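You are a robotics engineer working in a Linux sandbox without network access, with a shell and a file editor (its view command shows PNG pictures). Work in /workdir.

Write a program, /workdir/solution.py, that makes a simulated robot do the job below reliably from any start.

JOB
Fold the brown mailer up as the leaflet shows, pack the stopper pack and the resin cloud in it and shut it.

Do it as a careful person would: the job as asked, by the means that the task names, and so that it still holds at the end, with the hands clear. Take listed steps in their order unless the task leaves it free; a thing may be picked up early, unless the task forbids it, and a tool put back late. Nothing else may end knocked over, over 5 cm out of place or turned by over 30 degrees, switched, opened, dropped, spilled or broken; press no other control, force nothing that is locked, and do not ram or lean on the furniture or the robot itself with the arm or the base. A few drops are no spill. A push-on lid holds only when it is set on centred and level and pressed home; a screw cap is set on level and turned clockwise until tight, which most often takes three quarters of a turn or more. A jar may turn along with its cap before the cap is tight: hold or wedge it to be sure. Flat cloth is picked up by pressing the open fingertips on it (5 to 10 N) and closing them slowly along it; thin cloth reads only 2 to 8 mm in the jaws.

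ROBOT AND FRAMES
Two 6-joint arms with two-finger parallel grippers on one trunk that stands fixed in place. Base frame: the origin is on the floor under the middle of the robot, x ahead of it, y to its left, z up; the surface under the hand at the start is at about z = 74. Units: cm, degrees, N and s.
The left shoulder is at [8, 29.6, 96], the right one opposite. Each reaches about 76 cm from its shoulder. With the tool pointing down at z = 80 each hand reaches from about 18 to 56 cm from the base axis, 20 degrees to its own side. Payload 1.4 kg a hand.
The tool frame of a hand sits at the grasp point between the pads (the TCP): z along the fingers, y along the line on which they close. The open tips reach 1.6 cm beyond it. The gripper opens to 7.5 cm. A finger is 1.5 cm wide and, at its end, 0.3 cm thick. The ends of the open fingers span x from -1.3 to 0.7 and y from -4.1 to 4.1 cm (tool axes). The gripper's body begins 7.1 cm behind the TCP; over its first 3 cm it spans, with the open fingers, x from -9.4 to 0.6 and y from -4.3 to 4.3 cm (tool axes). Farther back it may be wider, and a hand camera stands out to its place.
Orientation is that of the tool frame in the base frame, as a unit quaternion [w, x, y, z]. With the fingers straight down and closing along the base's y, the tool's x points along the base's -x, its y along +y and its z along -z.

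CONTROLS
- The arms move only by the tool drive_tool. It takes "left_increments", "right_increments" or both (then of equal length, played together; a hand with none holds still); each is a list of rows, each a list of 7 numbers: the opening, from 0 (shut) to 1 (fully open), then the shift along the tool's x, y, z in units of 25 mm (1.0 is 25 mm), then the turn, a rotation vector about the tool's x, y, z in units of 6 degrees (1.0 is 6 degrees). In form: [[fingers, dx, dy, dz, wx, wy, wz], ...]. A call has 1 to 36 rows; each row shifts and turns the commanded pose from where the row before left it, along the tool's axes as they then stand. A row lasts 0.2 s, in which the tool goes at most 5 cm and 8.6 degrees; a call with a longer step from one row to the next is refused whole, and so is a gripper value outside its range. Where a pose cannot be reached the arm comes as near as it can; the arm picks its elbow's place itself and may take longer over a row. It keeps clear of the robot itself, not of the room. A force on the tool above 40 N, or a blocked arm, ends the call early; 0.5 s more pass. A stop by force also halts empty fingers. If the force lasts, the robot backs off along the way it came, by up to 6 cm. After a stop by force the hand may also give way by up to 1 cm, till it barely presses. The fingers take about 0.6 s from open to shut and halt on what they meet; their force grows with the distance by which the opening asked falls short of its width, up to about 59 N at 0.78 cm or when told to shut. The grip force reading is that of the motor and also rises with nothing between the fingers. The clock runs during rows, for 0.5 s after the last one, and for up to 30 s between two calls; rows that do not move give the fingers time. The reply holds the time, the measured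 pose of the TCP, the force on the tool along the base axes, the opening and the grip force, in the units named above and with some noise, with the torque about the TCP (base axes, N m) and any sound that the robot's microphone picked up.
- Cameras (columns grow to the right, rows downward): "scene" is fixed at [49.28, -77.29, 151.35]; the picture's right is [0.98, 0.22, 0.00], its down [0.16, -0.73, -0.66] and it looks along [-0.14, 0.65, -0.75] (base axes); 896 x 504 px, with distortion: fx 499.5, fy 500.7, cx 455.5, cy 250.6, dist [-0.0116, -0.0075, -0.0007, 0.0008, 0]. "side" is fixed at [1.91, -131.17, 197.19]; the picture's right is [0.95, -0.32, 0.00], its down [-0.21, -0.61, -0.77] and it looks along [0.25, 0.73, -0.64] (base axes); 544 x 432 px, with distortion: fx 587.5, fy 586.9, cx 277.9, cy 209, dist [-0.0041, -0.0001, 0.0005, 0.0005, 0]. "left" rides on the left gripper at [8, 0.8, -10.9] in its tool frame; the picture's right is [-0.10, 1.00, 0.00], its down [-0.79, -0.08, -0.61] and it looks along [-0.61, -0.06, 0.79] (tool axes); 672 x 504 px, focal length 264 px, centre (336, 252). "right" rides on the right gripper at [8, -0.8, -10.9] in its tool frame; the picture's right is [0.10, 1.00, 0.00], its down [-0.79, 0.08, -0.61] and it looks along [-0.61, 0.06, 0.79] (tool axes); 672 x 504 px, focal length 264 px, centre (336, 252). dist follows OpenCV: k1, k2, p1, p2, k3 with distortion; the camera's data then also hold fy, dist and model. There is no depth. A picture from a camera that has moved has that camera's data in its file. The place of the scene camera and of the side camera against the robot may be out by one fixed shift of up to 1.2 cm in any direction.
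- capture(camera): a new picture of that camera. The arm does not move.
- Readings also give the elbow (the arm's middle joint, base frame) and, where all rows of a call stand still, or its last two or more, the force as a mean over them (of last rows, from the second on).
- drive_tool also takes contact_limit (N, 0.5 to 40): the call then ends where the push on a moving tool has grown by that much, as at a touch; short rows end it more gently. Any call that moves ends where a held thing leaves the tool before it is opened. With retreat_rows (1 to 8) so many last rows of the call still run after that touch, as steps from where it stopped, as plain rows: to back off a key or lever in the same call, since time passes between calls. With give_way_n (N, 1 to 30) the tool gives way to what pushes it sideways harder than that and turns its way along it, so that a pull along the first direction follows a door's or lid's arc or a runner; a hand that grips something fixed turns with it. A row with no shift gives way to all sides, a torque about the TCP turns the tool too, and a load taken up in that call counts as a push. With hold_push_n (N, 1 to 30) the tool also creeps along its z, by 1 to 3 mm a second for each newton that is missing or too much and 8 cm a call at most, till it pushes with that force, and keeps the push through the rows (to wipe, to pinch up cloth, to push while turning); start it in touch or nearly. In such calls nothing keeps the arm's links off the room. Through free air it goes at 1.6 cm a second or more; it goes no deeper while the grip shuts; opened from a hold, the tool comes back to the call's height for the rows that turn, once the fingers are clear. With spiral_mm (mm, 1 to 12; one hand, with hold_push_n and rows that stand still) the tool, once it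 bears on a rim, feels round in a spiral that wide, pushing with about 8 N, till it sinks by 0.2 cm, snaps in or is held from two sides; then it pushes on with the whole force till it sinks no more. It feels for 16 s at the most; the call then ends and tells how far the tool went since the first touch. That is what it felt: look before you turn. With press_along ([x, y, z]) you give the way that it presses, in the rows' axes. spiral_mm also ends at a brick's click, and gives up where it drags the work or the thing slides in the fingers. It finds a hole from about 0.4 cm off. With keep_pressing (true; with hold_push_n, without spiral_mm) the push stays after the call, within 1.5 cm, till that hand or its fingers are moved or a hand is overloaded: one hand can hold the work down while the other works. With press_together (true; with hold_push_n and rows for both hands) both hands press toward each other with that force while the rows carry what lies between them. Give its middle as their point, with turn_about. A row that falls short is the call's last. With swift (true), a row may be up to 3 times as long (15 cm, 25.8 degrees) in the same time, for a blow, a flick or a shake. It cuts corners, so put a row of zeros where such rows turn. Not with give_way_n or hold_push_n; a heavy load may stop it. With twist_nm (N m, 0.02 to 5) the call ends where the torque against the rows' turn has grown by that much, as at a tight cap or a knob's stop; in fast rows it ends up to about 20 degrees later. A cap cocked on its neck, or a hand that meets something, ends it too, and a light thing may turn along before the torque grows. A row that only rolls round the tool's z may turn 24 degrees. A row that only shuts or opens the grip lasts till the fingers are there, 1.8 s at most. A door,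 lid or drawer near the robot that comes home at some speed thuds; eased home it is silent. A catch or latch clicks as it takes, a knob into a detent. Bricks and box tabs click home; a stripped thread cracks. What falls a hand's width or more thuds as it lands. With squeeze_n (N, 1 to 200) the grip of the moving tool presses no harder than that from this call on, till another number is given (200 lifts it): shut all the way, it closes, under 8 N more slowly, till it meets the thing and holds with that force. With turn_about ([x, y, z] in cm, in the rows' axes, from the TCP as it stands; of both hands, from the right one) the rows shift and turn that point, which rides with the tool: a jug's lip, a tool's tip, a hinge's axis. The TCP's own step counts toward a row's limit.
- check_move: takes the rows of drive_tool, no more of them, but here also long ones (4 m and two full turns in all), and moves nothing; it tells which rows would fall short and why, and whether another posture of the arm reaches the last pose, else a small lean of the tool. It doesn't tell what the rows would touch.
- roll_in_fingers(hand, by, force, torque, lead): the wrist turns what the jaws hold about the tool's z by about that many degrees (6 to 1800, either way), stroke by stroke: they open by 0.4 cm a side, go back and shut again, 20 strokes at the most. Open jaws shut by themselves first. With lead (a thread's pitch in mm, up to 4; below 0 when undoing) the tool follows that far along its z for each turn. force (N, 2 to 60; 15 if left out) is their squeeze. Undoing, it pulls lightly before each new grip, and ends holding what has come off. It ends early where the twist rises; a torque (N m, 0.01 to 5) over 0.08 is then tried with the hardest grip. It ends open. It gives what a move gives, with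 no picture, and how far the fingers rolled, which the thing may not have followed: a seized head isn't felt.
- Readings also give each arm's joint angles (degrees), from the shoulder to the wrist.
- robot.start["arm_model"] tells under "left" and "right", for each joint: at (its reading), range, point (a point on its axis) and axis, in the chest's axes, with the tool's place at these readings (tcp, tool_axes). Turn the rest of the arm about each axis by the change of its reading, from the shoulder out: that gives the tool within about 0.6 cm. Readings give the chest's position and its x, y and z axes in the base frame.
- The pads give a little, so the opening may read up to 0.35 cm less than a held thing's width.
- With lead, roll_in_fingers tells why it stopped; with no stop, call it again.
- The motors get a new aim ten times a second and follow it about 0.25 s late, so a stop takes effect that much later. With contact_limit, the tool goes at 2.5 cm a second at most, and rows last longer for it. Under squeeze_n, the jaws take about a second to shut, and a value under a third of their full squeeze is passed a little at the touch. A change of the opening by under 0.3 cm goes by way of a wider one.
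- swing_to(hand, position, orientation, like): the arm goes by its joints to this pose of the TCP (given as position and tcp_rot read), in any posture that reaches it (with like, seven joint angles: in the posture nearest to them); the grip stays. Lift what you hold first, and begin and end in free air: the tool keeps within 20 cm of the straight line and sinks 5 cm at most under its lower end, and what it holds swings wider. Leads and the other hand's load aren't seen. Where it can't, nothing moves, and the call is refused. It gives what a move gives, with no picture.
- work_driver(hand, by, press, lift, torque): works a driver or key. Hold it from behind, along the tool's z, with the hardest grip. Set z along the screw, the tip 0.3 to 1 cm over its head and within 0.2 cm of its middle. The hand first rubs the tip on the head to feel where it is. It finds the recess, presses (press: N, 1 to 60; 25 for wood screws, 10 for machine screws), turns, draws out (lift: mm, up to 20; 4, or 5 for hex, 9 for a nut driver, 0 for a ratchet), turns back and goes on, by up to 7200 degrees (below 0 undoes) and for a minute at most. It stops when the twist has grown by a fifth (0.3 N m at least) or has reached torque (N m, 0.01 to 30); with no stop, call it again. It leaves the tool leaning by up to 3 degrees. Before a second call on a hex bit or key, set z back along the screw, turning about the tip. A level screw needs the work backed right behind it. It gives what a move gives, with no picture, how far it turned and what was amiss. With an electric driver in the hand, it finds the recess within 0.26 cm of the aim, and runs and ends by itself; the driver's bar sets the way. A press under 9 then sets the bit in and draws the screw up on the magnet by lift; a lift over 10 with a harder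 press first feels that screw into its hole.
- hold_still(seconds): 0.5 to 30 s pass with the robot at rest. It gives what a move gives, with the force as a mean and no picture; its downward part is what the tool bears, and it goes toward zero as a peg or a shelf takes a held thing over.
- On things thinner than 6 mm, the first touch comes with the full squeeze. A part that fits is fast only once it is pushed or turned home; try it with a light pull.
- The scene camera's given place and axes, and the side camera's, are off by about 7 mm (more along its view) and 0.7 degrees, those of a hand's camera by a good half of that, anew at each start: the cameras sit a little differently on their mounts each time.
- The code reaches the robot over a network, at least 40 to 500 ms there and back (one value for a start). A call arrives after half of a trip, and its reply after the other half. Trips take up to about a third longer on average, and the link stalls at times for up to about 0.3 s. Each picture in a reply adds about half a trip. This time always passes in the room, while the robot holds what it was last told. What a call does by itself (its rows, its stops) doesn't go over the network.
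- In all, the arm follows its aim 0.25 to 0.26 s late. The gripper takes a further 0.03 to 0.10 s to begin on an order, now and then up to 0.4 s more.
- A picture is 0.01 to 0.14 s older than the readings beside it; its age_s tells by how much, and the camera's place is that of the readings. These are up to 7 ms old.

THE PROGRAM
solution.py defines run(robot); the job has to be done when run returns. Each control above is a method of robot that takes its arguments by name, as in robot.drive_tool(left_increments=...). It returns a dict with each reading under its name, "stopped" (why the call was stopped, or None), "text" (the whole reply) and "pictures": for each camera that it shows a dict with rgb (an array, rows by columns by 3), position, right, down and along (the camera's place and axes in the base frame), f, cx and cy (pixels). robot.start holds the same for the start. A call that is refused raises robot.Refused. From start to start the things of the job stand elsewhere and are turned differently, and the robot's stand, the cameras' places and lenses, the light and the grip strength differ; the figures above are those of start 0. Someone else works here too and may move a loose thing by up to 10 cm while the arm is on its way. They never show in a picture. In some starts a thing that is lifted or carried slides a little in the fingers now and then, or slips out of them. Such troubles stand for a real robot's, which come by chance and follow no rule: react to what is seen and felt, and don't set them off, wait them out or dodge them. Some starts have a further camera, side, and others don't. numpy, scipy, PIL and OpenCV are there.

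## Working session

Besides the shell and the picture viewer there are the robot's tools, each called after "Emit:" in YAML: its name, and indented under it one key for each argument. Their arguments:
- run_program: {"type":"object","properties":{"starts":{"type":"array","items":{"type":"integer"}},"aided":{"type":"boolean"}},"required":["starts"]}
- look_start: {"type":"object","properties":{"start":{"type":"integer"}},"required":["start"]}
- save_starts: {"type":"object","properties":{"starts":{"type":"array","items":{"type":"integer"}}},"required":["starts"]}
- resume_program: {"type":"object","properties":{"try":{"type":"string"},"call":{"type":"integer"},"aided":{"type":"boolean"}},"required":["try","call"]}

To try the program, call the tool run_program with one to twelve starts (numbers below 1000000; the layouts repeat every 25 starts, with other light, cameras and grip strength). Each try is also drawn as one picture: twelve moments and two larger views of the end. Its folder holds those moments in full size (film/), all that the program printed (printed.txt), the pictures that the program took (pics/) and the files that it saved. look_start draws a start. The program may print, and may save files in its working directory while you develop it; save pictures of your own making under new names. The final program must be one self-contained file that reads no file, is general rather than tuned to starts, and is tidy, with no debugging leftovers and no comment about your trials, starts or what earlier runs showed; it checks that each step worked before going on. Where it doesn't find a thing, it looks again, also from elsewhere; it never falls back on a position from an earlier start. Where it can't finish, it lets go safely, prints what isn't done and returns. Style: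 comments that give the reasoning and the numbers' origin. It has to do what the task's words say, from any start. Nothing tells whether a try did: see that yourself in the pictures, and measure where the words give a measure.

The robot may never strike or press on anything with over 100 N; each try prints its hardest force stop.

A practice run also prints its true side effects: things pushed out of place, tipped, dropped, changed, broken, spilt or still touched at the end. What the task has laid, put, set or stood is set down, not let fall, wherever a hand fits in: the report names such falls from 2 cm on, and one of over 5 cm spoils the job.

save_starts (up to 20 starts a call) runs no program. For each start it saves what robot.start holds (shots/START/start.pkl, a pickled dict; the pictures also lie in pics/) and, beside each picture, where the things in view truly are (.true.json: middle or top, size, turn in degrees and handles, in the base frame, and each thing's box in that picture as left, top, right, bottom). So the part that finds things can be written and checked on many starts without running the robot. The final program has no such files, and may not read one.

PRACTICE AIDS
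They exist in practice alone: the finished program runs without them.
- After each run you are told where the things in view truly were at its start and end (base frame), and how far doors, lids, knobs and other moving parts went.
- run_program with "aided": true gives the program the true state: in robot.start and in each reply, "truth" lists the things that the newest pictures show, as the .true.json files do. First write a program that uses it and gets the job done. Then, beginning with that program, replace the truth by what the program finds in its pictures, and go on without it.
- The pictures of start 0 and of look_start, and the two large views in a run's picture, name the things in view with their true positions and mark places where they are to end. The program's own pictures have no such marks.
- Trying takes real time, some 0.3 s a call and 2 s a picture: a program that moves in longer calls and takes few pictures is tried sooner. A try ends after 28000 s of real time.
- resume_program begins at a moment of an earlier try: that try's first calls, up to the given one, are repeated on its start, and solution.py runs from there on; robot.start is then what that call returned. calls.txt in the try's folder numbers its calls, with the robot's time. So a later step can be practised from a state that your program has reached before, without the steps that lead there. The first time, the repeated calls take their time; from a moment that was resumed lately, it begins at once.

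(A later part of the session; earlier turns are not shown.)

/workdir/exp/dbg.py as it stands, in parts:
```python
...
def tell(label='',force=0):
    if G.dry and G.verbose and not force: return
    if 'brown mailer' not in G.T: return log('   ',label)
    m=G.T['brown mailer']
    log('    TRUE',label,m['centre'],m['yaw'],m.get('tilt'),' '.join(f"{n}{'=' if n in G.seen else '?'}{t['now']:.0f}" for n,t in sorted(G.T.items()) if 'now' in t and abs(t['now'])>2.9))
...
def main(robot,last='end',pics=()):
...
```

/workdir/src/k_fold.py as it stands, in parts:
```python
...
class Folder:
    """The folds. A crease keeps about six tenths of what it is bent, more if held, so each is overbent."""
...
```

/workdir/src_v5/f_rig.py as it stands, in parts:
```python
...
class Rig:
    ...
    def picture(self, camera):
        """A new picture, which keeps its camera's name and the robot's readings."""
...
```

Emit:
run_program:
  starts: [0,1,4,5,6,7,8,10]
  aided: true

```text
start 0: the program ran to its end; ended at 435 s after 165 calls; force stops 0; side effects: mailer front is still touched; picture: runs/075_start0/film.png
truly, at the start (base frame, cm): brown mailer middle [44.7, 9.5, 74.1], turned -96.0 degrees; stopper pack middle [35.6, -30.9, 75.0], turned 92.0 degrees; brown mailer inside top [45.1, 9.5, 74.3], turned -96.0 degrees; resin cloud middle [40.2, 46.5, 74.9], turned -17.0 degrees; brown mailer right front ear middle [35.5, -0.4, 74.1], turned to -0.0 degrees (shut 90.0, open 0.0); brown mailer left front ear middle [37.7, 21.0, 74.1], turned to -0.0 degrees (shut 90.0, open 0.0); brown mailer right wall top middle [43.2, -5.9, 74.1], turned to -0.0 degrees (shut 90.0, open 0.0); brown mailer right outer wall middle [43.5, -2.4, 74.1], turned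 to -0.0 degrees (shut 90.0, open 0.0); brown mailer right inner wall middle [42.9, -9.3, 74.1], turned to -0.0 degrees (shut 90.0, open 0.0); brown mailer front wall middle [36.5, 10.3, 74.1], turned to 0.0 degrees (shut 90.0, open 0.0); brown mailer left outer wall middle [45.9, 21.5, 74.1], turned to -0.0 degrees (shut 90.0, open 0.0); brown mailer left wall top middle [46.3, 24.9, 74.1], turned to -0.0 degrees (shut 90.0, open 0.0); brown mailer left inner wall middle [46.6, 28.3, 74.1], turned to -0.0 degrees (shut 90.0, open 0.0); brown mailer right back ear middle [51.8, -2.0, 74.1], turned to 0.0 degrees (shut 90.0, open 0.0); brown mailer left back ear middle [53.9, 19.4, 74.1], turned to 0.0 degrees (shut 90.0, open 0.0); brown mailer back wall middle [53.0, 8.7, 74.1], turned to -0.0 degrees (shut 90.0, open 0.0)
truly, at the end (base frame, cm): brown mailer middle [44.8, 7.4, 74.2], turned -61.0 degrees; stopper pack middle [35.6, -30.9, 75.0], turned 92.0 degrees; brown mailer inside top [45.2, 7.6, 74.3], turned -61.0 degrees; resin cloud middle [34.7, 43.7, 74.9], turned -8.0 degrees; brown mailer right front ear middle [45.6, -4.5, 77.2], turned to -1.1 degrees (shut 90.0, open 0.0); brown mailer front wall middle [40.4, 4.9, 77.3], turned to 90.5 degrees (shut 90.0, open 0.0); brown mailer right outer wall middle [50.7, -3.0, 74.2], turned to 0.8 degrees (shut 90.0, open 0.0); brown mailer right wall top middle [52.4, -6.1, 74.3], turned to 1.2 degrees (shut 90.0, open 0.0); brown mailer left front ear middle [35.1, 14.3, 77.2], turned to -1.1 degrees (shut 90.0, open 0.0); brown mailer left inner wall middle [35.6, 23.9, 74.2], turned to 0.2 degrees (shut 90.0, open 0.0); brown mailer left wall top middle [37.3, 20.9, 74.2], turned to -0.2 degrees (shut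 90.0, open 0.0); brown mailer right inner wall middle [54.1, -9.0, 74.4], turned to 1.1 degrees (shut 90.0, open 0.0); brown mailer right back ear middle [57.2, 2.0, 74.2], turned to 1.4 degrees (shut 90.0, open 0.0); brown mailer left outer wall middle [39.0, 17.9, 74.2], turned to 0.0 degrees (shut 90.0, open 0.0); brown mailer back wall middle [52.1, 11.5, 74.2], turned to -0.0 degrees (shut 90.0, open 0.0); brown mailer left back ear middle [46.7, 20.8, 74.2], turned to 0.0 degrees (shut 90.0, open 0.0)
truly, parts that move: brown mailer right front ear turns from 90 (shut) to 0 (open) degrees: -0 at the start, -8.9 to 0.2 on the way, -1.1 at the end; brown mailer left front ear turns from 90 (shut) to 0 (open) degrees: -0 at the start, -8.9 to 0.1 on the way, -1.1 at the end; brown mailer right wall top turns from 90 (shut) to 0 (open) degrees: -0 at the start, -0.2 to 1.3 on the way, 1.2 at the end; brown mailer right outer wall turns from 90 (shut) to 0 (open) degrees: -0 at the start, -1 to 2.4 on the way, 0.8 at the end; brown mailer right inner wall turns from 90 (shut) to 0 (open) degrees: -0 at the start, -0 to 1.1 on the way, 1.1 at the end; brown mailer front wall turns from 90 (shut) to 0 (open) degrees: 0 at the start, 0 to 140.8 on the way, 90.5 at the end; brown mailer left outer wall turns from 90 (shut) to 0 (open) degrees: -0 at the start, -0.1 to 0.9 on the way, 0 at the end; brown mailer left wall top turns from 90 (shut) to 0 (open) degrees: -0 at the start, -0.6 to -0 on the way, -0.2 at the end

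start 1: the program ran to its end; ended at 871 s after 340 calls; force stops 0; side effects: none; picture: runs/075_start1/film.png
truly, at the start (base frame, cm): brown mailer middle [38.2, 9.1, 74.2], turned -69.0 degrees; stopper pack middle [33.8, -15.6, 75.0], turned 65.0 degrees; brown mailer inside top [38.6, 9.3, 74.3], turned -69.0 degrees; resin cloud middle [37.4, 38.4, 74.9], turned 119.0 degrees; brown mailer left wall top middle [32.7, 23.6, 74.2], turned to -0.0 degrees (shut 90.0, open 0.0); brown mailer left inner wall middle [31.5, 26.8, 74.2], turned to -0.0 degrees (shut 90.0, open 0.0); brown mailer left outer wall middle [34.0, 20.4, 74.2], turned to 0.0 degrees (shut 90.0, open 0.0); brown mailer left front ear middle [26.8, 16.3, 74.2], turned to -0.0 degrees (shut 90.0, open 0.0); brown mailer left back ear middle [42.0, 22.1, 74.2], turned to -0.0 degrees (shut 90.0, open 0.0); brown mailer right front ear middle [34.3, -3.8, 74.2], turned to -0.0 degrees (shut 90.0, open 0.0); brown mailer front wall middle [30.4, 6.2, 74.2], turned to -0.0 degrees (shut 90.0, open 0.0); brown mailer right outer wall middle [42.4, -2.1, 74.2], turned to 0.0 degrees (shut 90.0, open 0.0); brown mailer left lid wing middle [50.0, 24.3, 74.2], turned to -0.0 degrees (shut 90.0, open 0.0); brown mailer back wall middle [46.0, 12.0, 74.2], turned to -0.0 degrees (shut 90.0, open 0.0); brown mailer right wall top middle [43.6, -5.4, 74.2], turned to -0.0 degrees (shut 90.0, open 0.0); brown mailer right inner wall middle [44.8, -8.6, 74.2], turned to -0.0 degrees (shut 90.0, open 0.0)
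truly, at the end (base frame, cm): brown mailer middle [42.4, 2.1, 74.1], turned -106.0 degrees; stopper pack middle [41.6, -1.4, 75.3], turned -13.0 degrees; brown mailer inside top [42.8, 2.0, 74.3], turned -106.0 degrees; resin cloud middle [43.3, 5.2, 75.2], turned 163.0 degrees; brown mailer left front ear middle [41.9, 11.1, 77.2], turned to 89.5 degrees (shut 90.0, open 0.0); brown mailer right wall top middle [40.1, -6.1, 80.5], turned to 79.6 degrees (shut 90.0, open 0.0); brown mailer left wall top middle [44.7, 10.3, 80.5], turned to 79.4 degrees (shut 90.0, open 0.0); brown mailer right front ear middle [37.2, -5.3, 77.2], turned to 89.5 degrees (shut 90.0, open 0.0); round mirror middle [42.5, -43.0, 74.7], turned -90.0 degrees; brown mailer right outer wall middle [40.0, -6.4, 77.3], turned to 89.6 degrees (shut 90.0, open 0.0); brown mailer left outer wall middle [44.8, 10.6, 77.3], turned to 89.7 degrees (shut 90.0, open 0.0); brown mailer right inner wall middle [40.2, -5.7, 77.5], turned to 99.6 degrees (shut 90.0, open 0.0); brown mailer left inner wall middle [44.6, 9.9, 77.5], turned to 99.9 degrees (shut 90.0, open 0.0); brown mailer left lid wing middle [44.6, 9.5, 77.9], turned to 89.3 degrees (shut 90.0, open 0.0); brown mailer right lid wing middle [40.4, -5.4, 77.9], turned to 89.5 degrees (shut 90.0, open 0.0); brown mailer front wall middle [37.4, 3.5, 77.3], turned to 89.1 degrees (shut 90.0, open 0.0)
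truly, parts that move: brown mailer left wall top turns from 90 (shut) to 0 (open) degrees: -0 at the start, -0.1 to 90.5 on the way, 79.4 at the end; brown mailer left inner wall turns from 90 (shut) to 0 (open) degrees: -0 at the start, -0 to 106.9 on the way, 99.9 at the end; brown mailer left outer wall turns from 90 (shut) to 0 (open) degrees: 0 at the start, 0 to 90.4 on the way, 89.7 at the end; brown mailer left front ear turns from 90 (shut) to 0 (open) degrees: -0 at the start, -6.3 to 164.8 on the way, 89.5 at the end; brown mailer left back ear turns from 90 (shut) to 0 (open) degrees: -0 at the start, -16.4 to 158.9 on the way, 89.4 at the end; brown mailer right front ear turns from 90 (shut) to 0 (open) degrees: -0 at the start, -6.3 to 159.6 on the way, 89.5 at the end; brown mailer front wall turns from 90 (shut) to 0 (open) degrees: -0 at the start, -0 to 139.2 on the way, 89.1 at the end; brown mailer right outer wall turns from 90 (shut) to 0 (open) degrees: 0 at the start, -0.9 to 90.4 on the way, 89.6 at the end

start 4: the program ran to its end; ended at 918 s after 334 calls; force stops 0; side effects: none; picture: runs/075_start4/film.png
truly, at the start (base frame, cm): brown mailer middle [40.7, -0.4, 74.1], turned -73.0 degrees; stopper pack middle [37.9, -25.5, 75.0], turned -40.0 degrees; brown mailer inside top [41.1, -0.3, 74.3], turned -73.0 degrees; resin cloud middle [49.7, 21.4, 74.9], turned 58.0 degrees; brown mailer left front ear middle [29.7, 7.4, 74.1], turned to -0.0 degrees (shut 90.0, open 0.0); brown mailer left wall top middle [36.1, 14.3, 74.1], turned to -0.0 degrees (shut 90.0, open 0.0); brown mailer left inner wall middle [35.1, 17.6, 74.1], turned to -0.0 degrees (shut 90.0, open 0.0); brown mailer left outer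 wall middle [37.1, 11.0, 74.1], turned to -0.0 degrees (shut 90.0, open 0.0); brown mailer left back ear middle [45.3, 12.3, 74.1], turned to 0.0 degrees (shut 90.0, open 0.0); brown mailer front wall middle [32.8, -2.9, 74.1], turned to 0.0 degrees (shut 90.0, open 0.0); brown mailer right front ear middle [36.1, -13.1, 74.1], turned to -0.0 degrees (shut 90.0, open 0.0); brown mailer back wall middle [48.7, 2.0, 74.1], turned to -0.0 degrees (shut 90.0, open 0.0); brown mailer left lid wing middle [53.4, 14.0, 74.1], turned to 0.0 degrees (shut 90.0, open 0.0); brown mailer right outer wall middle [44.3, -11.9, 74.1], turned to -0.0 degrees (shut 90.0, open 0.0); brown mailer right wall top middle [45.3, -15.2, 74.1], turned to -0.0 degrees (shut 90.0, open 0.0); brown mailer lid middle [56.4, 4.5, 74.1], turned to -0.0 degrees (shut 90.0, open 0.0)
truly, at the end (base frame, cm): brown mailer middle [46.0, -1.2, 74.1], turned -74.0 degrees; stopper pack middle [47.0, -4.6, 75.3], turned 14.0 degrees; brown mailer inside top [46.4, -1.1, 74.3], turned -74.0 degrees; resin cloud middle [45.6, 1.9, 75.2], turned 15.0 degrees; brown mailer left wall top middle [43.7, 7.0, 80.5], turned to 80.4 degrees (shut 90.0, open 0.0); brown mailer right front ear middle [45.4, -10.2, 77.2], turned to 89.5 degrees (shut 90.0, open 0.0); brown mailer left front ear middle [40.8, 6.2, 77.2], turned to 89.5 degrees (shut 90.0, open 0.0); brown mailer right wall top middle [48.3, -9.4, 80.5], turned to 78.4 degrees (shut 90.0, open 0.0); brown mailer left outer wall middle [43.6, 7.3, 77.3], turned to 89.6 degrees (shut 90.0, open 0.0); brown mailer left inner wall middle [43.8, 6.6, 77.5], turned to 98.8 degrees (shut 90.0, open 0.0); round mirror middle [42.5, -48.0, 74.7], turned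 -90.0 degrees; brown mailer left lid wing middle [44.1, 6.2, 77.9], turned to 91.7 degrees (shut 90.0, open 0.0); brown mailer right outer wall middle [48.3, -9.7, 77.3], turned to 89.7 degrees (shut 90.0, open 0.0); brown mailer front wall middle [40.9, -2.6, 77.3], turned to 87.6 degrees (shut 90.0, open 0.0); brown mailer right inner wall middle [48.2, -9.1, 77.5], turned to 100.9 degrees (shut 90.0, open 0.0); brown mailer right lid wing middle [48.2, -8.6, 77.9], turned to 91.0 degrees (shut 90.0, open 0.0)
truly, parts that move: brown mailer left front ear turns from 90 (shut) to 0 (open) degrees: -0 at the start, -10 to 156.9 on the way, 89.5 at the end; brown mailer left wall top turns from 90 (shut) to 0 (open) degrees: -0 at the start, -0.9 to 96.5 on the way, 80.4 at the end; brown mailer left inner wall turns from 90 (shut) to 0 (open) degrees: -0 at the start, -0 to 106.8 on the way, 98.8 at the end; brown mailer left outer wall turns from 90 (shut) to 0 (open) degrees: -0 at the start, -0 to 90.6 on the way, 89.6 at the end; brown mailer left back ear turns from 90 (shut) to 0 (open) degrees: 0 at the start, -17.8 to 155.2 on the way, 89.5 at the end; brown mailer front wall turns from 90 (shut) to 0 (open) degrees: 0 at the start, 0 to 141.3 on the way, 87.6 at the end; brown mailer right front ear turns from 90 (shut) to 0 (open) degrees: -0 at the start, -10 to 164.3 on the way, 89.5 at the end; brown mailer back wall turns from 90 (shut) to 0 (open) degrees: -0 at the start, -0.1 to 139.2 on the way, 91.1 at the end

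start 5: the program ran to its end; ended at 449 s after 166 calls; force stops 0; side effects: mailer front is still touched; picture: runs/075_start5/film.png
truly, at the start (base frame, cm): brown mailer middle [46.8, 10.2, 74.2], turned -106.0 degrees; stopper pack middle [38.6, -39.0, 75.0], turned -58.0 degrees; brown mailer inside top [47.2, 10.1, 74.3], turned -106.0 degrees; resin cloud middle [41.0, 35.0, 74.9], turned -106.0 degrees; long gold ray middle [35.9, -60.7, 74.6], turned 93.0 degrees; long gold ray middle [41.1, -60.7, 74.6], turned 88.0 degrees; round mirror middle [47.5, -48.0, 74.7], turned -90.0 degrees; long gold ray middle [46.0, -60.7, 74.6], turned 91.0 degrees; brown mailer front wall middle [38.9, 12.5, 74.2], turned to -0.0 degrees (shut 90.0, open 0.0); long gold ray middle [51.1, -60.7, 74.6], turned 87.0 degrees; brown mailer left front ear middle [42.0, 22.8, 74.2], turned to -0.0 degrees (shut 90.0, open 0.0); brown mailer right front ear middle [36.0, 2.2, 74.2], turned to -0.0 degrees (shut 90.0, open 0.0); long gold ray middle [55.9, -60.7, 74.6], turned 92.0 degrees; brown mailer left outer wall middle [50.1, 21.8, 74.2], turned to 0.0 degrees (shut 90.0, open 0.0); brown mailer right outer wall middle [43.5, -1.3, 74.2], turned to 0.0 degrees (shut 90.0, open 0.0); leaflet middle [63.4, -31.3, 88.7], turned -102.0 degrees
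truly, at the end (base frame, cm): brown mailer middle [42.8, 6.8, 74.2], turned -61.0 degrees; stopper pack middle [38.6, -39.0, 75.0], turned -58.0 degrees; brown mailer inside top [43.2, 7.0, 74.3], turned -61.0 degrees; resin cloud middle [52.0, 38.2, 74.9], turned -97.0 degrees; brown mailer right front ear middle [43.4, -5.1, 77.3], turned to -1.0 degrees (shut 90.0, open 0.0); brown mailer front wall middle [38.3, 4.3, 77.3], turned to 89.5 degrees (shut 90.0, open 0.0); brown mailer right outer wall middle [48.6, -3.7, 74.3], turned to 0.7 degrees (shut 90.0, open 0.0); brown mailer right wall top middle [50.3, -6.8, 74.4], turned to 0.2 degrees (shut 90.0, open 0.0); brown mailer left front ear middle [33.1, 13.8, 77.1], turned to -1.1 degrees (shut 90.0, open 0.0); brown mailer left inner wall middle [33.8, 23.4, 74.2], turned to 0.5 degrees (shut 90.0, open 0.0); brown mailer left wall top middle [35.4, 20.4, 74.2], turned to -0.3 degrees (shut 90.0, open 0.0); brown mailer right inner wall middle [51.9, -9.8, 74.4], turned to 0.2 degrees (shut 90.0, open 0.0); brown mailer right back ear middle [55.2, 1.3, 74.3], turned to 1.2 degrees (shut 90.0, open 0.0); brown mailer left outer wall middle [37.1, 17.3, 74.2], turned to 0.6 degrees (shut 90.0, open 0.0); brown mailer back wall middle [50.1, 10.8, 74.2], turned to -0.0 degrees (shut 90.0, open 0.0); brown mailer left back ear middle [44.9, 20.1, 74.2], turned to 0.5 degrees (shut 90.0, open 0.0)
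truly, parts that move: brown mailer front wall turns from 90 (shut) to 0 (open) degrees: -0 at the start, -0 to 140.4 on the way, 89.5 at the end; brown mailer left front ear turns from 90 (shut) to 0 (open) degrees: -0 at the start, -8.1 to 0.1 on the way, -1.1 at the end; brown mailer right front ear turns from 90 (shut) to 0 (open) degrees: -0 at the start, -8.1 to 0.2 on the way, -1 at the end; brown mailer left outer wall turns from 90 (shut) to 0 (open) degrees: 0 at the start, 0 to 1 on the way, 0.6 at the end; brown mailer right outer wall turns from 90 (shut) to 0 (open) degrees: 0 at the start, -2 to 2.5 on the way, 0.7 at the end; brown mailer right inner wall turns from 90 (shut) to 0 (open) degrees: -0 at the start, -0 to 1.5 on the way, 0.2 at the end; brown mailer left wall top turns from 90 (shut) to 0 (open) degrees: -0 at the start, -0.5 to -0 on the way, -0.3 at the end; brown mailer left inner wall turns from 90 (shut) to 0 (open) degrees: -0 at the start, -0 to 0.6 on the way, 0.5 at the end

start 6: the program ran to its end; ended at 926 s after 531 calls; force stops 0; side effects: none; picture: runs/075_start6/film.png
truly, at the start (base frame, cm): brown mailer middle [50.3, 8.0, 74.1], turned -70.0 degrees; stopper pack middle [49.0, -21.1, 75.0], turned -112.0 degrees; brown mailer inside top [50.7, 8.2, 74.3], turned -70.0 degrees; resin cloud middle [52.2, 37.6, 74.9], turned 126.0 degrees; brown mailer left front ear middle [39.0, 15.3, 74.1], turned to -0.0 degrees (shut 90.0, open 0.0); brown mailer left wall top middle [45.0, 22.6, 74.1], turned to -0.0 degrees (shut 90.0, open 0.0); brown mailer left inner wall middle [43.8, 25.8, 74.1], turned to -0.0 degrees (shut 90.0, open 0.0); brown mailer left outer wall middle [46.2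, 19.3, 74.1], turned to -0.0 degrees (shut 90.0, open 0.0); brown mailer right front ear middle [46.4, -4.9, 74.1], turned to -0.0 degrees (shut 90.0, open 0.0); brown mailer front wall middle [42.6, 5.2, 74.1], turned to 0.0 degrees (shut 90.0, open 0.0); brown mailer left back ear middle [54.3, 20.9, 74.1], turned to 0.0 degrees (shut 90.0, open 0.0); brown mailer right outer wall middle [54.4, -3.2, 74.1], turned to -0.0 degrees (shut 90.0, open 0.0); brown mailer right wall top middle [55.6, -6.5, 74.1], turned to -0.0 degrees (shut 90.0, open 0.0); brown mailer right inner wall middle [56.8, -9.7, 74.1], turned to -0.0 degrees (shut 90.0, open 0.0); brown mailer back wall middle [58.1, 10.9, 74.1], turned to -0.0 degrees (shut 90.0, open 0.0); brown mailer left lid wing middle [62.3, 23.1, 74.1], turned to 0.0 degrees (shut 90.0, open 0.0)
truly, at the end (base frame, cm): brown mailer middle [49.1, -0.8, 74.1], turned -85.0 degrees; stopper pack middle [49.7, -4.2, 75.3], turned -174.0 degrees; brown mailer inside top [49.5, -0.8, 74.3], turned -85.0 degrees; resin cloud middle [47.9, 9.1, 76.4], turned -175.0 degrees; brown mailer tuck flap middle [55.0, -0.3, 93.2], turned to 0.0 degrees (shut 90.0, open 0.0); brown mailer lid middle [54.6, -0.3, 85.4], turned to -1.0 degrees (shut 90.0, open 0.0); brown mailer left wall top middle [48.3, 7.7, 80.4], turned to 90.6 degrees (shut 90.0, open 0.0); brown mailer left lid wing middle [54.0, 9.7, 85.4], turned to -8.3 degrees (shut 90.0, open 0.0); brown mailer front wall middle [44.0, -1.3, 77.3], turned to 90.5 degrees (shut 90.0, open 0.0); brown mailer right wall top middle [49.9, -9.3, 80.5], turned to 78.9 degrees (shut 90.0, open 0.0); brown mailer right lid wing middle [55.6, -10.3, 85.4], turned to -0.4 degrees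 (shut 90.0, open 0.0); brown mailer left front ear middle [45.4, 7.4, 77.1], turned to 89.4 degrees (shut 90.0, open 0.0); brown mailer left inner wall middle [48.3, 7.3, 77.4], turned to 88.7 degrees (shut 90.0, open 0.0); brown mailer left outer wall middle [48.2, 8.0, 77.3], turned to 89.6 degrees (shut 90.0, open 0.0); brown mailer back wall middle [54.3, -0.3, 77.3], turned to 88.2 degrees (shut 90.0, open 0.0); brown mailer left back ear middle [51.2, 7.9, 77.2], turned to 89.5 degrees (shut 90.0, open 0.0)
truly, parts that move: brown mailer left front ear turns from 90 (shut) to 0 (open) degrees: -0 at the start, -8.7 to 156.9 on the way, 89.4 at the end; brown mailer left wall top turns from 90 (shut) to 0 (open) degrees: -0 at the start, -0.9 to 95.1 on the way, 90.6 at the end; brown mailer left inner wall turns from 90 (shut) to 0 (open) degrees: -0 at the start, -0 to 105.5 on the way, 88.7 at the end; brown mailer left outer wall turns from 90 (shut) to 0 (open) degrees: -0 at the start, -0 to 90.4 on the way, 89.6 at the end; brown mailer right front ear turns from 90 (shut) to 0 (open) degrees: -0 at the start, -8.7 to 164.3 on the way, 89.7 at the end; brown mailer front wall turns from 90 (shut) to 0 (open) degrees: 0 at the start, 0 to 140.7 on the way, 90.5 at the end; brown mailer left back ear turns from 90 (shut) to 0 (open) degrees: 0 at the start, -17.3 to 158.2 on the way, 89.5 at the end; brown mailer right outer wall turns from 90 (shut) to 0 (open) degrees: -0 at the start, -2.2 to 90.4 on the way, 89.7 at the end

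start 7: the program ran to its end; ended at 1062 s after 361 calls; force stops 1, the hardest at 40 N; side effects: none; picture: runs/075_start7/film.png
truly, at the start (base frame, cm): brown mailer middle [38.6, 2.9, 74.1], turned -117.0 degrees; stopper pack middle [37.1, -33.3, 75.0], turned -101.0 degrees; brown mailer inside top [39.0, 2.7, 74.3], turned -117.0 degrees; resin cloud middle [36.6, 35.0, 74.9], turned 94.0 degrees; brown mailer right outer wall middle [33.2, -7.9, 74.1], turned to -0.0 degrees (shut 90.0, open 0.0); brown mailer right wall top middle [31.6, -11.0, 74.1], turned to -0.0 degrees (shut 90.0, open 0.0); brown mailer front wall middle [31.2, 6.6, 74.1], turned to 0.0 degrees (shut 90.0, open 0.0); brown mailer left front ear middle [36.1, 16.1, 74.1], turned to -0.0 degrees (shut 90.0, open 0.0); brown mailer right inner wall middle [30.1, -14.0, 74.1], turned to -0.0 degrees (shut 90.0, open 0.0); brown mailer right front ear middle [26.5, -3.1, 74.1], turned to -0.0 degrees (shut 90.0, open 0.0); brown mailer right back ear middle [41.0, -10.4, 74.1], turned to 0.0 degrees (shut 90.0, open 0.0); brown mailer left outer wall middle [44.0, 13.6, 74.1], turned to -0.0 degrees (shut 90.0, open 0.0); brown mailer left wall top middle [45.6, 16.7, 74.1], turned to -0.0 degrees (shut 90.0, open 0.0); brown mailer back wall middle [46.0, -0.9, 74.1], turned to -0.0 degrees (shut 90.0, open 0.0); brown mailer right lid wing middle [48.8, -13.5, 74.1], turned to 0.0 degrees (shut 90.0, open 0.0); brown mailer left inner wall middle [47.1, 19.7, 74.1], turned to -0.0 degrees (shut 90.0, open 0.0)
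truly, at the end (base frame, cm): brown mailer middle [43.9, 1.7, 74.1], turned -105.0 degrees; stopper pack middle [43.2, -1.3, 75.3], turned 166.0 degrees; brown mailer inside top [44.3, 1.6, 74.3], turned -105.0 degrees; resin cloud middle [44.8, 5.1, 75.2], turned -17.0 degrees; brown mailer right wall top middle [41.7, -6.5, 80.5], turned to 79.6 degrees (shut 90.0, open 0.0); brown mailer left front ear middle [43.3, 10.7, 77.2], turned to 89.5 degrees (shut 90.0, open 0.0); brown mailer left wall top middle [46.1, 9.9, 80.5], turned to 77.8 degrees (shut 90.0, open 0.0); brown mailer right front ear middle [38.9, -5.8, 77.2], turned to 89.5 degrees (shut 90.0, open 0.0); brown mailer right outer wall middle [41.6, -6.9, 77.3], turned to 89.6 degrees (shut 90.0, open 0.0); brown mailer right inner wall middle [41.8, -6.2, 77.5], turned to 99.7 degrees (shut 90.0, open 0.0); brown mailer right lid wing middle [42.0, -5.7, 77.9], turned to 91.2 degrees (shut 90.0, open 0.0); brown mailer left outer wall middle [46.2, 10.2, 77.3], turned to 89.7 degrees (shut 90.0, open 0.0); brown mailer left inner wall middle [46.0, 9.5, 77.5], turned to 101.4 degrees (shut 90.0, open 0.0); brown mailer left lid wing middle [46.0, 9.0, 77.9], turned to 91.4 degrees (shut 90.0, open 0.0); brown mailer front wall middle [38.9, 3.0, 77.3], turned to 89.1 degrees (shut 90.0, open 0.0); brown mailer tuck flap middle [39.2, 3.0, 77.2], turned to 88.2 degrees (shut 90.0, open 0.0)
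truly, parts that move: brown mailer right outer wall turns from 90 (shut) to 0 (open) degrees: -0 at the start, -1.2 to 90.4 on the way, 89.6 at the end; brown mailer right wall top turns from 90 (shut) to 0 (open) degrees: -0 at the start, -0.1 to 99.3 on the way, 79.6 at the end; brown mailer front wall turns from 90 (shut) to 0 (open) degrees: 0 at the start, 0 to 140.3 on the way, 89.1 at the end; brown mailer left front ear turns from 90 (shut) to 0 (open) degrees: -0 at the start, -7.8 to 161.1 on the way, 89.5 at the end; brown mailer right inner wall turns from 90 (shut) to 0 (open) degrees: -0 at the start, -0 to 100.5 on the way, 99.7 at the end; brown mailer right front ear turns from 90 (shut) to 0 (open) degrees: -0 at the start, -7.8 to 164.6 on the way, 89.5 at the end; brown mailer right back ear turns from 90 (shut) to 0 (open) degrees: 0 at the start, -6.2 to 152.4 on the way, 89.5 at the end; brown mailer left outer wall turns from 90 (shut) to 0 (open) degrees: -0 at the start, -0 to 90.5 on the way, 89.7 at the end

start 8: the program ran to its end; ended at 1058 s after 348 calls; force stops 0; side effects: none; picture: runs/075_start8/film.png
truly, at the start (base frame, cm): brown mailer middle [45.1, 5.1, 74.2], turned -112.0 degrees; stopper pack middle [35.2, -32.7, 75.0], turned 92.0 degrees; brown mailer inside top [45.5, 4.9, 74.3], turned -112.0 degrees; resin cloud middle [44.9, 32.4, 74.9], turned 169.0 degrees; brown mailer right front ear middle [33.5, -1.8, 74.2], turned to -0.0 degrees (shut 90.0, open 0.0); brown mailer right inner wall middle [38.0, -12.4, 74.2], turned to -0.0 degrees (shut 90.0, open 0.0); brown mailer right wall top middle [39.3, -9.3, 74.2], turned to -0.0 degrees (shut 90.0, open 0.0); brown mailer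 right outer wall middle [40.6, -6.0, 74.2], turned to 0.0 degrees (shut 90.0, open 0.0); brown mailer front wall middle [37.4, 8.2, 74.2], turned to -0.0 degrees (shut 90.0, open 0.0); brown mailer left front ear middle [41.6, 18.1, 74.2], turned to -0.0 degrees (shut 90.0, open 0.0); brown mailer right back ear middle [48.6, -8.0, 74.2], turned to -0.0 degrees (shut 90.0, open 0.0); brown mailer left outer wall middle [49.6, 16.2, 74.2], turned to 0.0 degrees (shut 90.0, open 0.0); brown mailer left wall top middle [51.0, 19.4, 74.2], turned to -0.0 degrees (shut 90.0, open 0.0); brown mailer left inner wall middle [52.2, 22.6, 74.2], turned to -0.0 degrees (shut 90.0, open 0.0); brown mailer back wall middle [52.8, 1.9, 74.2], turned to -0.0 degrees (shut 90.0, open 0.0); brown mailer left back ear middle [56.7, 12.0, 74.2], turned to -0.0 degrees (shut 90.0, open 0.0)
truly, at the end (base frame, cm): brown mailer middle [46.9, -1.3, 74.1], turned -104.0 degrees; stopper pack middle [46.3, -4.4, 75.3], turned 167.0 degrees; brown mailer inside top [47.3, -1.4, 74.3], turned -104.0 degrees; resin cloud middle [47.2, 3.4, 75.2], turned 172.0 degrees; brown mailer right wall top middle [44.8, -9.5, 80.5], turned to 79.7 degrees (shut 90.0, open 0.0); brown mailer right lid wing middle [44.8, -8.6, 78.8], turned to 90.9 degrees (shut 90.0, open 0.0); brown mailer right front ear middle [42.0, -8.8, 77.2], turned to 89.5 degrees (shut 90.0, open 0.0); brown mailer right outer wall middle [44.7, -9.8, 77.3], turned to 89.6 degrees (shut 90.0, open 0.0); brown mailer right inner wall middle [44.9, -9.2, 77.5], turned to 99.5 degrees (shut 90.0, open 0.0); brown mailer right back ear middle [47.5, -10.2, 77.1], turned to 89.5 degrees (shut 90.0, open 0.0); brown mailer lid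 middle [46.9, -1.3, 81.1], turned to 81.1 degrees (shut 90.0, open 0.0); brown mailer tuck flap middle [42.1, -0.1, 79.0], turned to 97.5 degrees (shut 90.0, open 0.0); brown mailer front wall middle [41.8, 0.0, 77.3], turned to 89.2 degrees (shut 90.0, open 0.0); brown mailer back wall middle [51.8, -2.5, 77.3], turned to 91.2 degrees (shut 90.0, open 0.0); brown mailer left lid wing middle [48.5, 6.2, 78.8], turned to 90.7 degrees (shut 90.0, open 0.0); brown mailer left wall top middle [48.9, 7.0, 80.5], turned to 79.2 degrees (shut 90.0, open 0.0)
truly, parts that move: brown mailer right front ear turns from 90 (shut) to 0 (open) degrees: -0 at the start, -10.2 to 165.1 on the way, 89.5 at the end; brown mailer right inner wall turns from 90 (shut) to 0 (open) degrees: -0 at the start, -0 to 100.6 on the way, 99.5 at the end; brown mailer right wall top turns from 90 (shut) to 0 (open) degrees: -0 at the start, -0.4 to 99.1 on the way, 79.7 at the end; brown mailer right outer wall turns from 90 (shut) to 0 (open) degrees: 0 at the start, -1.1 to 90.5 on the way, 89.6 at the end; brown mailer front wall turns from 90 (shut) to 0 (open) degrees: -0 at the start, -0 to 141.4 on the way, 89.2 at the end; brown mailer left front ear turns from 90 (shut) to 0 (open) degrees: -0 at the start, -10.2 to 161 on the way, 89.5 at the end; brown mailer right back ear turns from 90 (shut) to 0 (open) degrees: -0 at the start, -6.1 to 162.4 on the way, 89.5 at the end; brown mailer left outer wall turns from 90 (shut) to 0 (open) degrees: 0 at the start, -0.1 to 90.5 on the way, 89.6 at the end

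start 10: the program ran to its end; ended at 856 s after 312 calls; force stops 0; side effects: none; picture: runs/075_start10/film.png
truly, at the start (base frame, cm): brown mailer middle [48.6, -1.1, 74.1], turned -63.0 degrees; stopper pack middle [50.2, -27.7, 75.0], turned -59.0 degrees; brown mailer inside top [48.9, -0.9, 74.3], turned -63.0 degrees; resin cloud middle [40.6, 32.6, 74.9], turned -148.0 degrees; brown mailer left front ear middle [36.4, 4.7, 74.1], turned to -0.0 degrees (shut 90.0, open 0.0); brown mailer left inner wall middle [39.9, 15.6, 74.1], turned to -0.0 degrees (shut 90.0, open 0.0); brown mailer left wall top middle [41.5, 12.6, 74.1], turned to -0.0 degrees (shut 90.0, open 0.0); brown mailer left outer wall middle [43.1, 9.5, 74.1], turned to -0.0 degrees (shut 90.0, open 0.0); brown mailer front wall middle [41.2, -4.9, 74.1], turned to 0.0 degrees (shut 90.0, open 0.0); brown mailer left back ear middle [50.9, 12.2, 74.1], turned to 0.0 degrees (shut 90.0, open 0.0); long gold ray middle [40.9, -60.7, 74.6], turned 93.0 degrees; long gold ray middle [46.1, -60.7, 74.6], turned 88.0 degrees; round mirror middle [52.5, -48.0, 74.7], turned -90.0 degrees; brown mailer back wall middle [55.9, 2.7, 74.1], turned to -0.0 degrees (shut 90.0, open 0.0); brown mailer left lid wing middle [58.6, 15.3, 74.1], turned to 0.0 degrees (shut 90.0, open 0.0); long gold ray middle [51.0, -60.7, 74.6], turned 91.0 degrees
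truly, at the end (base frame, cm): brown mailer middle [42.3, -7.7, 79.3], turned -22.0 degrees; stopper pack middle [46.5, -2.5, 76.5], turned -112.0 degrees; brown mailer inside top [42.4, -7.5, 78.9], turned -22.0 degrees; resin cloud middle [42.5, 15.0, 74.9], turned -161.0 degrees; brown mailer tuck flap middle [48.9, 8.5, 81.3], turned to 0.2 degrees (shut 90.0, open 0.0); brown mailer left wall top middle [36.8, 1.3, 79.9], turned to 93.0 degrees (shut 90.0, open 0.0); brown mailer left lid wing middle [37.2, 6.4, 76.7], turned to -5.9 degrees (shut 90.0, open 0.0); brown mailer left front ear middle [35.5, -1.9, 82.5], turned to 89.4 degrees (shut 90.0, open 0.0); brown mailer left outer wall middle [35.3, -1.4, 79.6], turned to 89.5 degrees (shut 90.0, open 0.0); brown mailer left inner wall middle [36.0, -1.6, 79.6], turned to 86.4 degrees (shut 90.0, open 0.0); brown mailer front wall middle [43.3, -5.3, 84.8], turned to 89.0 degrees (shut 90.0, open 0.0); brown mailer lid middle [46.4, 2.5, 76.9], turned to 33.9 degrees (shut 90.0, open 0.0); brown mailer left back ear middle [35.8, -1.2, 76.4], turned to 89.4 degrees (shut 90.0, open 0.0); brown mailer back wall middle [43.7, -4.2, 74.1], turned to 84.3 degrees (shut 90.0, open 0.0); brown mailer right wall top middle [52.6, -5.1, 79.9], turned to 93.0 degrees (shut 90.0, open 0.0); brown mailer right front ear middle [51.3, -8.3, 82.5], turned to 89.4 degrees (shut 90.0, open 0.0)
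truly, parts that move: brown mailer left front ear turns from 90 (shut) to 0 (open) degrees: -0 at the start, -14.3 to 161.8 on the way, 89.4 at the end; brown mailer left inner wall turns from 90 (shut) to 0 (open) degrees: -0 at the start, -0 to 102.2 on the way, 86.4 at the end; brown mailer left wall top turns from 90 (shut) to 0 (open) degrees: -0 at the start, -0 to 98.1 on the way, 93 at the end; brown mailer left outer wall turns from 90 (shut) to 0 (open) degrees: -0 at the start, -0.5 to 90.6 on the way, 89.5 at the end; brown mailer front wall turns from 90 (shut) to 0 (open) degrees: 0 at the start, 0 to 143.3 on the way, 89 at the end; brown mailer left back ear turns from 90 (shut) to 0 (open) degrees: 0 at the start, -16.1 to 163.5 on the way, 89.4 at the end; brown mailer back wall turns from 90 (shut) to 0 (open) degrees: -0 at the start, -0.4 to 140 on the way, 84.3 at the end; brown mailer left lid wing turns from 90 (shut) to 0 (open) degrees: 0 at the start, -5.9 to 1.3 on the way, -5.9 at the end
```

```bash
cd /workdir; ./brief 75
```

```text
0: @survey:35 gc17 @clear:49 S reloc S 22(21) lost 81(82) 82(83) @front:121 F:missed the card -0(0) F:missed the card -0(-0) F:missed the card -0(-0) F:missed the card -0(-0) FAILED back the crease 'back' does not stay folded
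1: @survey:35 gp32 gc17 @clear:63 S 8(9) 26(26) lost 82(83) @front:122 82(82) @back:144 86(87) 90(93) @earsR:164 92(92) 97(96) @earsL:187 routeright39011 click 91(90) @sideL:211 click 91(90?) @sideR:234 gp15 inboxstopperpack0.0 inboxstopperpack29.43048 gc16 inboxresincloud0.0 inboxresincloud25.32013 @pack:274 92(90?) @wings:313 69(68) 91(91) @lid:338 @end:339
4: @survey:35 gp20 gc34 @clear:63 S S 19(20) 83(84) @front:117 81(81) @back:139 88(89) 93(96) @earsR:159 93(90) 90(91) @earsL:181 routeright11021 91(90) @sideL:206 click 89(90?) @sideR:229 gp18 inboxstopperpack0.0 inboxstopperpack28.17303 gc20 inboxresincloud0.0 inboxresincloud25.20465 @pack:269 lost 95(92?) 93(91?) @wings:308 68(66) click 91(91) @lid:332 @end:333
5: @survey:35 gc24 gc24 gc16 @clear:58 S S 21(20) lost 83(84) @front:116 F:missed the card -1(-0) F:missed the card -0(-0) F:missed the card -0(-0) F:missed the card -0(-0) FAILED back the crease 'back' does not stay folded
6: @survey:35 gp50 @clear:49 S 23(22) 83(84) @front:93 80(81) @back:115 90(90) 97(96) @earsR:135 91(92) 89(91) @earsL:157 click 91(90) @sideL:180 lost click 91(90?) @sideR:204 gp19 inboxstopperpack0.0 routeright149 inboxstopperpack29.09796 gc13 inboxresincloud0.0 lost reloc inboxresincloud0.0 gc13 inboxresincloud0.0 F:was not found inboxresincloud0.0 gc13 inboxresincloud0.0 F:was not found inboxresincloud0.0 gc13 inboxresincloud0.0 F:was not found inboxresincloud0.0 gc13 inboxresincloud0.0 F:was not found inboxresincloud0.0 gc13 inboxresincloud0.0 F:was not found inboxresincloud0.0 gc13 inboxresincloud0.0 F:was not found inboxresincloud0.0 FAILED pack the resin cloud could not be put in
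7: @survey:35 gc17 @clear:49 S S F:stop 13(14) 32(31) lost 82(84) @front:120 F:missed the card -1(-0) F:missed the card -0(-0) F:missed the card -1(-0) 81(81) @back:169 88(88) 94(97) @earsR:189 95(94) 92(94) @earsL:211 click 91(90) @sideL:233 lost click 91(90?) @sideR:255 gp17 inboxstopperpack0.0 inboxstopperpack29.02868 gc17 inboxresincloud0.0 inboxresincloud24.01892 @pack:296 94(92?) 93(91?) @wings:334 68(68) 92(91) @lid:359 @end:360
8: @survey:35 gc28 lost gc25 @clear:60 S S 21(21) 83(84) @front:115 81(81) @back:137 96(95) 97(97) @earsR:157 90(91) 96(94) @earsL:179 routeright4226 click 91(90) @sideL:203 click 91(90?) @sideR:225 gp16 inboxstopperpack0.0 inboxstopperpack28.78222 gc28 inboxresincloud0.0 inboxresincloud21.822449 @pack:265 95(91?) lost 93(91?) @wings:303 65(63) 81(81) 80(81) 81(81) 80(81) FAILED lid the crease 'lid' does not stay folded
10: @survey:35 gp43 gc26 gc25 gc32 @clear:72 S 18(17) lost 82(83) 83(84) @front:129 82(82) @back:151 85(84) 94(92) @earsR:171 93(95) 92(94) @earsL:193 click 91(90) @sideL:218 lost click 91(90?) @sideR:241 gp28 inboxstopperpack0.0 reloc inboxstopperpack0.0 gp38 inboxstopperpack0.0 inboxstopperpack0.0 gp45 inboxstopperpack0.0 inboxstopperpack28.98089 gc20 inboxresincloud0.0 reloc FAILED pack the mailer does not look as expected
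```

```bash
cd /workdir; ./lw 75/0 front | head -24; ./lw 75/7 front back | tail -22; ./lw 75/1 front back | head -16
```

```text
#### 075_start0
@front 121 t=325
spot [44 6 -58] -> [44 6 -60] 18 15
spot [44 6 -58] -> [38 6 -105] 18 -138
== fold back 0
123 r [10 -6.3 8 ] [0.1 -0.4 -0.1] F [-2 -5 1] g 4.0
124 44.2 5.5 -58 err -0.3 -0.9 0 m 198/206
125 r [4.8 -5.8 4.7] [0.2 -0.2 0.2] F [1 0 2] g 3.5
127 r [4.8 -5.2 4.3] [0.2 -0.1 0.3] F [-1 -7 6] g 0.2
spot [44 6 -58] -> [44 6 -60] 18 14
129 l [14.7 9.8 9.4] [-0.1 0.1 0.1] F [0 -5 1] g 6.0
130 44.3 6.4 -60 err -0.8 -0.5 0 m 265/267
131 r [5.8 -5.2 7.2] [0.4 -0.1 -0.1] F [-3 -7 0] g 0.2
132 l [10.6 8.3 6.1] [-0.1 0.3 0.4] F [1 0 3] g 6.0
failed: the jaws missed the card
135 r [4.8 -5.2 4.3] [0.3 -0.2 0.4] F [4 6 7] g 0.2
136 l [17 -3 13] [0 -0.2 0.1] F [-3 3 0] g 7.5
137 44.1 6.4 -61 err -0.5 -0.9 -1 back:-0~1(0) m 254/264
== fold back 1
spot [44 6 -61] -> [44 6 -61] 18 18
138 l [14.7 9.8 9.4] [-0.1 0.2 0.2] F [0 -4 1] g 6.0
139 44.2 6.8 -60 err -0.8 -0.6 -0 m 265/266
140 r [5.8 -5.2 7.2] [0.5 -0.2 -0.1] F [-3 -6 0] g 0.2
148 r [5.8 -5.2 7.2] [0.1 -0.2 -0.1] F [-1 -5 1] g 0.2
149 l [10.6 8.3 6.1] [0.1 0.1 0.1] F [2 1 2] g 6.0
failed: the jaws missed the card
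152 r [4.8 -5.2 4.3] [0 -0.2 0.4] F [4 2 9] g 0.2
153 l [17 -3 13] [0 -0.2 0.1] F [0 3 0] g 7.3
154 44.8 3.9 -65 err 0.0 0.7 1 back:-1~1(-0) m 256/267
== fold back 3
spot [45 4 -65] -> [45 4 -65] 18 18
155 l [14.7 9.8 9.4] [0 -0.1 0.1] F [0 -6 2] g 6.0
156 44.9 4.2 -65 err -0.2 0.9 1 m 265/269
157 r [5.8 -5.2 7.2] [0.1 -0.2 -0.2] F [-2 -4 -1] g 0.2
158 l [10.6 8.3 6.1] [0 -0.1 0.2] F [1 -4 1] g 6.0
160 l [10.8 7.2 3.2] [-0.3 0.1 0.7] F [2 8 -1] g 0.2
161 l [10.9 5.2 3.8] [0 -0.4 0.3] F [7 3 4] g 0.2
163 r [8.7 -5.8 8.9] [-0.2 -0.3 -0.2] F [-2 -1 -2] g 4.5
most left 142
165 l [10.8 2.7 3 ] [-0.7 -0.4 0.8] F [1 1 6] g 0.2
167 l [15.1 5.6 6.5] [0 0 -0] F [-2 4 -2] g 3.0
168 l [17 -3 13] [0 0 0.1] F [0 3 0] g 7.5
169 44.0 2.5 -70 err -0.3 0.7 1 back:81~1(81) m 249/256
@back 169 t=477


#### 075_start1
@front 122 t=279
spot [42 12 -55] -> [44 10 -65] 18 6
spot [42 12 -55] -> [34 10 -105] 10 -145
== fold back 0
124 r [10 -6.3 8.1] [0.4 -0.3 -0.1] F [-1 -6 1] g 4.0
125 42.7 12.0 -55 err 0.2 0.8 -0 m 186/194
126 r [4.8 -5.7 4.7] [0.2 -0.2 0 ] F [2 -1 2] g 3.5
128 r [4.8 -5.2 4.3] [0.2 -0.1 0.2] F [-1 -8 4] g 0.2
spot [43 12 -55] -> [44 10 -65] 18 6
130 l [14.7 9.8 9.4] [-0.1 -0.1 0 ] F [-1 -6 1] g 6.0
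131 44.0 10.9 -64 err 0.2 0.8 -0 tilt 1 m 258/261
132 r [5.8 -5.2 7.2] [0.3 -0.1 -0.5] F [1 3 -3] g 0.2
133 l [10.6 8.3 6.1] [0 -0.1 -0.2] F [1 5 -2] g 6.0
135 l [10.8 7.2 3.2] [-0.5 -0.1 0.6] F [2 6 -1] g 0.2
```

```bash
cd /workdir; cat > exp/e2.py <<'E'
def run(robot):
    old=Folder.clamp
    def clamp(s,h):
        if s.holder:
            for c in ('left','right','scene'): s.rig.picture(c)
            tell(); raise SystemExit
        old(s,h)
    Folder.clamp=clamp
    main(robot,last='back',pics=('back',))
E
./mk exp/e2.py runs/075_start0/ck_front.pkl; ls runs/075_start0/film runs/075_start5/film; grep -n -E '^ *1(3[0-4]|4[0-2]) ' runs/075_start0/calls.txt | cut -c1-100;  grep -B4 failed runs/075_start5/log.txt | head -5;  cat src/c_model.py | head -75
```

```text
runs/075_start0/film:
00_0s.png
01_10s.png
02_37s.png
03_69s.png
04_86s.png
05_113s.png
06_145s.png
07_183s.png
08_225s.png
09_315s.png
10_395s.png
11_435s.png

runs/075_start5/film:
00_0s.png
01_12s.png
02_41s.png
03_75s.png
04_103s.png
05_130s.png
06_171s.png
07_205s.png
08_263s.png
09_339s.png
10_422s.png
11_449s.png
130:130 350.2 s capture
131:131 352.7 s drive_tool
132:132 355.0 s drive_tool
133:133 356.6 s drive_tool
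134:134 359.5 s drive_tool
140:140 375.4 s drive_tool
141:141 377.7 s drive_tool
142:142 379.2 s drive_tool
   . 124 l [14.7  9.8  9.4] off [-0.  -0.2  0.3] F [ 0 -4  1] g 6.0
125 STATE 44.1 7.3 -61 err -0.8 1.2 2 tilt 1 m 263/265
   . 126 r [ 5.8 -5.2  7.2] off [ 0.5 -0.2 -0.3] F [-1 -6  0] g 0.3
   . 127 l [10.6  8.3  6.1] off [0.  0.1 0.3] F [ 0 -3  2] g 6.0
   failed: the jaws missed the card


BOARD = 0.3


def build_panels():
    """The blank lying flat: u to its right, v toward the lid, origin under the floor's middle.

    name -> (parent, point on the crease, way the panel sticks out, outline, free edges)."""
    def mirrored(half):
        return half + [(-u, v) for u, v in half[::-1]]

    def both_ends(half):
        return half + [(u, -v) for u, v in half[::-1]]

    notch = [(1.05 * cosd(a), -11.4 + 1.05 * sind(a)) for a in (0, 36, 72)]
    corner = [(5.2 + 2 * cosd(a), 25.0 + 2 * sind(a)) for a in (0, 30, 60, 90)]
    panels = {
        "floor": (None, (0, 0), (0, 1), mirrored([(8.84, -5.15), (8.84, 5.15)]), []),
        "front": ("floor", (0, -5.15), (0, -1), mirrored([(8.6, -5.15), (8.6, -11.4)] + notch), range(1, 8)),
        "back": ("floor", (0, 5.15), (0, 1), mirrored([(8.6, 5.15), (8.6, 11.45)]), []),
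        "lid": ("back", (0, 11.45), (0, 1), mirrored([(7.7, 11.45), (7.7, 21.43)]), []),
        "tuck": ("lid", (0, 21.43), (0, 1), mirrored([(7.2, 21.43)] + corner), range(9)),
    }
    ear = [(8.5, 5.42), (12.8, 5.42), (13.27, 5.9), (13.27, 9.58), (10.7, 11.0), (8.5, 11.1)]
    wing = [(7.7, 11.6), (8.6, 11.7), (10.0, 12.4), (11.5, 13.8), (12.9, 15.9), (12.9, 18.8), (7.7, 20.9)]
    for side, s in (("L", -1), ("R", 1)):
        for name, parent, outline, free in (
                ("front_ear", "front", [(u, -v) for u, v in ear], range(5)),
                ("back_ear", "back", ear, range(5)),
                ("wing", "lid", wing, range(6)),
                ("outer", "floor", both_ends([(8.84, 5.15), (15.14, 5.15)]), (0, 2)),
                ("top", "outer" + side, both_ends([(15.14, 4.8), (15.81, 4.8)]), (0, 2)),
                ("inner", "top" + side, both_ends([(15.81, 4.77), (21.9, 4.5)]), range(3))):
            panels[name + side] = (parent, (s * outline[0][0], 0), (s, 0), [(s * u, v) for u, v in outline], free)
    return {name: (parent, vec(*at, BOARD / 2), vec(*out, 0), np.array(outline, float), list(free))
            for name, (parent, at, out, outline, free) in panels.items()}


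PANELS = build_panels()
CREASES = list(PANELS)[1:]


def panel_poses(angles):
    """For each panel the motion from its flat place to its folded one (box frame)."""
    poses = {}
    for name, (parent, at, out, _, _) in PANELS.items():
        if parent is None:
            poses[name] = np.eye(4)
        else:
            R = rot((out[1], -out[0], 0), angles.get(name, 0.0))
            poses[name] = poses[parent] @ pose(at - R @ at, R)
    return poses


def inside(outline, pts):
    """Which points lie in a polygon."""
    a, b = outline[:, None], np.roll(outline, -1, 0)[:, None]
    x, y = pts[:, 0], pts[:, 1]
    spans = (a[..., 1] > y) != (b[..., 1] > y)
    cross = a[..., 0] + (y - a[..., 1]) * (b[..., 0] - a[..., 0]) / (b[..., 1] - a[..., 1] + 1e-12)
    return (spans & (x < cross)).sum(0) % 2 == 1


def edge_samples(name, spacing=0.45):
    """Points along a panel's outline, their outward normals, and the panel beyond (-1 at a cut edge)."""
    outline, free = PANELS[name][3:]
    following = np.roll(outline, -1, 0)
    turn = np.sign(np.sum(outline[:, 0] * following[:, 1] - outline[:, 1] * following[:, 0]))
    pts, normals, cut = [], [], []
    for i, (a, b) in enumerate(zip(outline, following)):
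        n = int(np.linalg.norm(b - a) / spacing)
        d = unit(b - a)
        for k in range(n):
            pts.append((*(a + (b - a) * (k + 0.5) / n), BOARD / 2))
```

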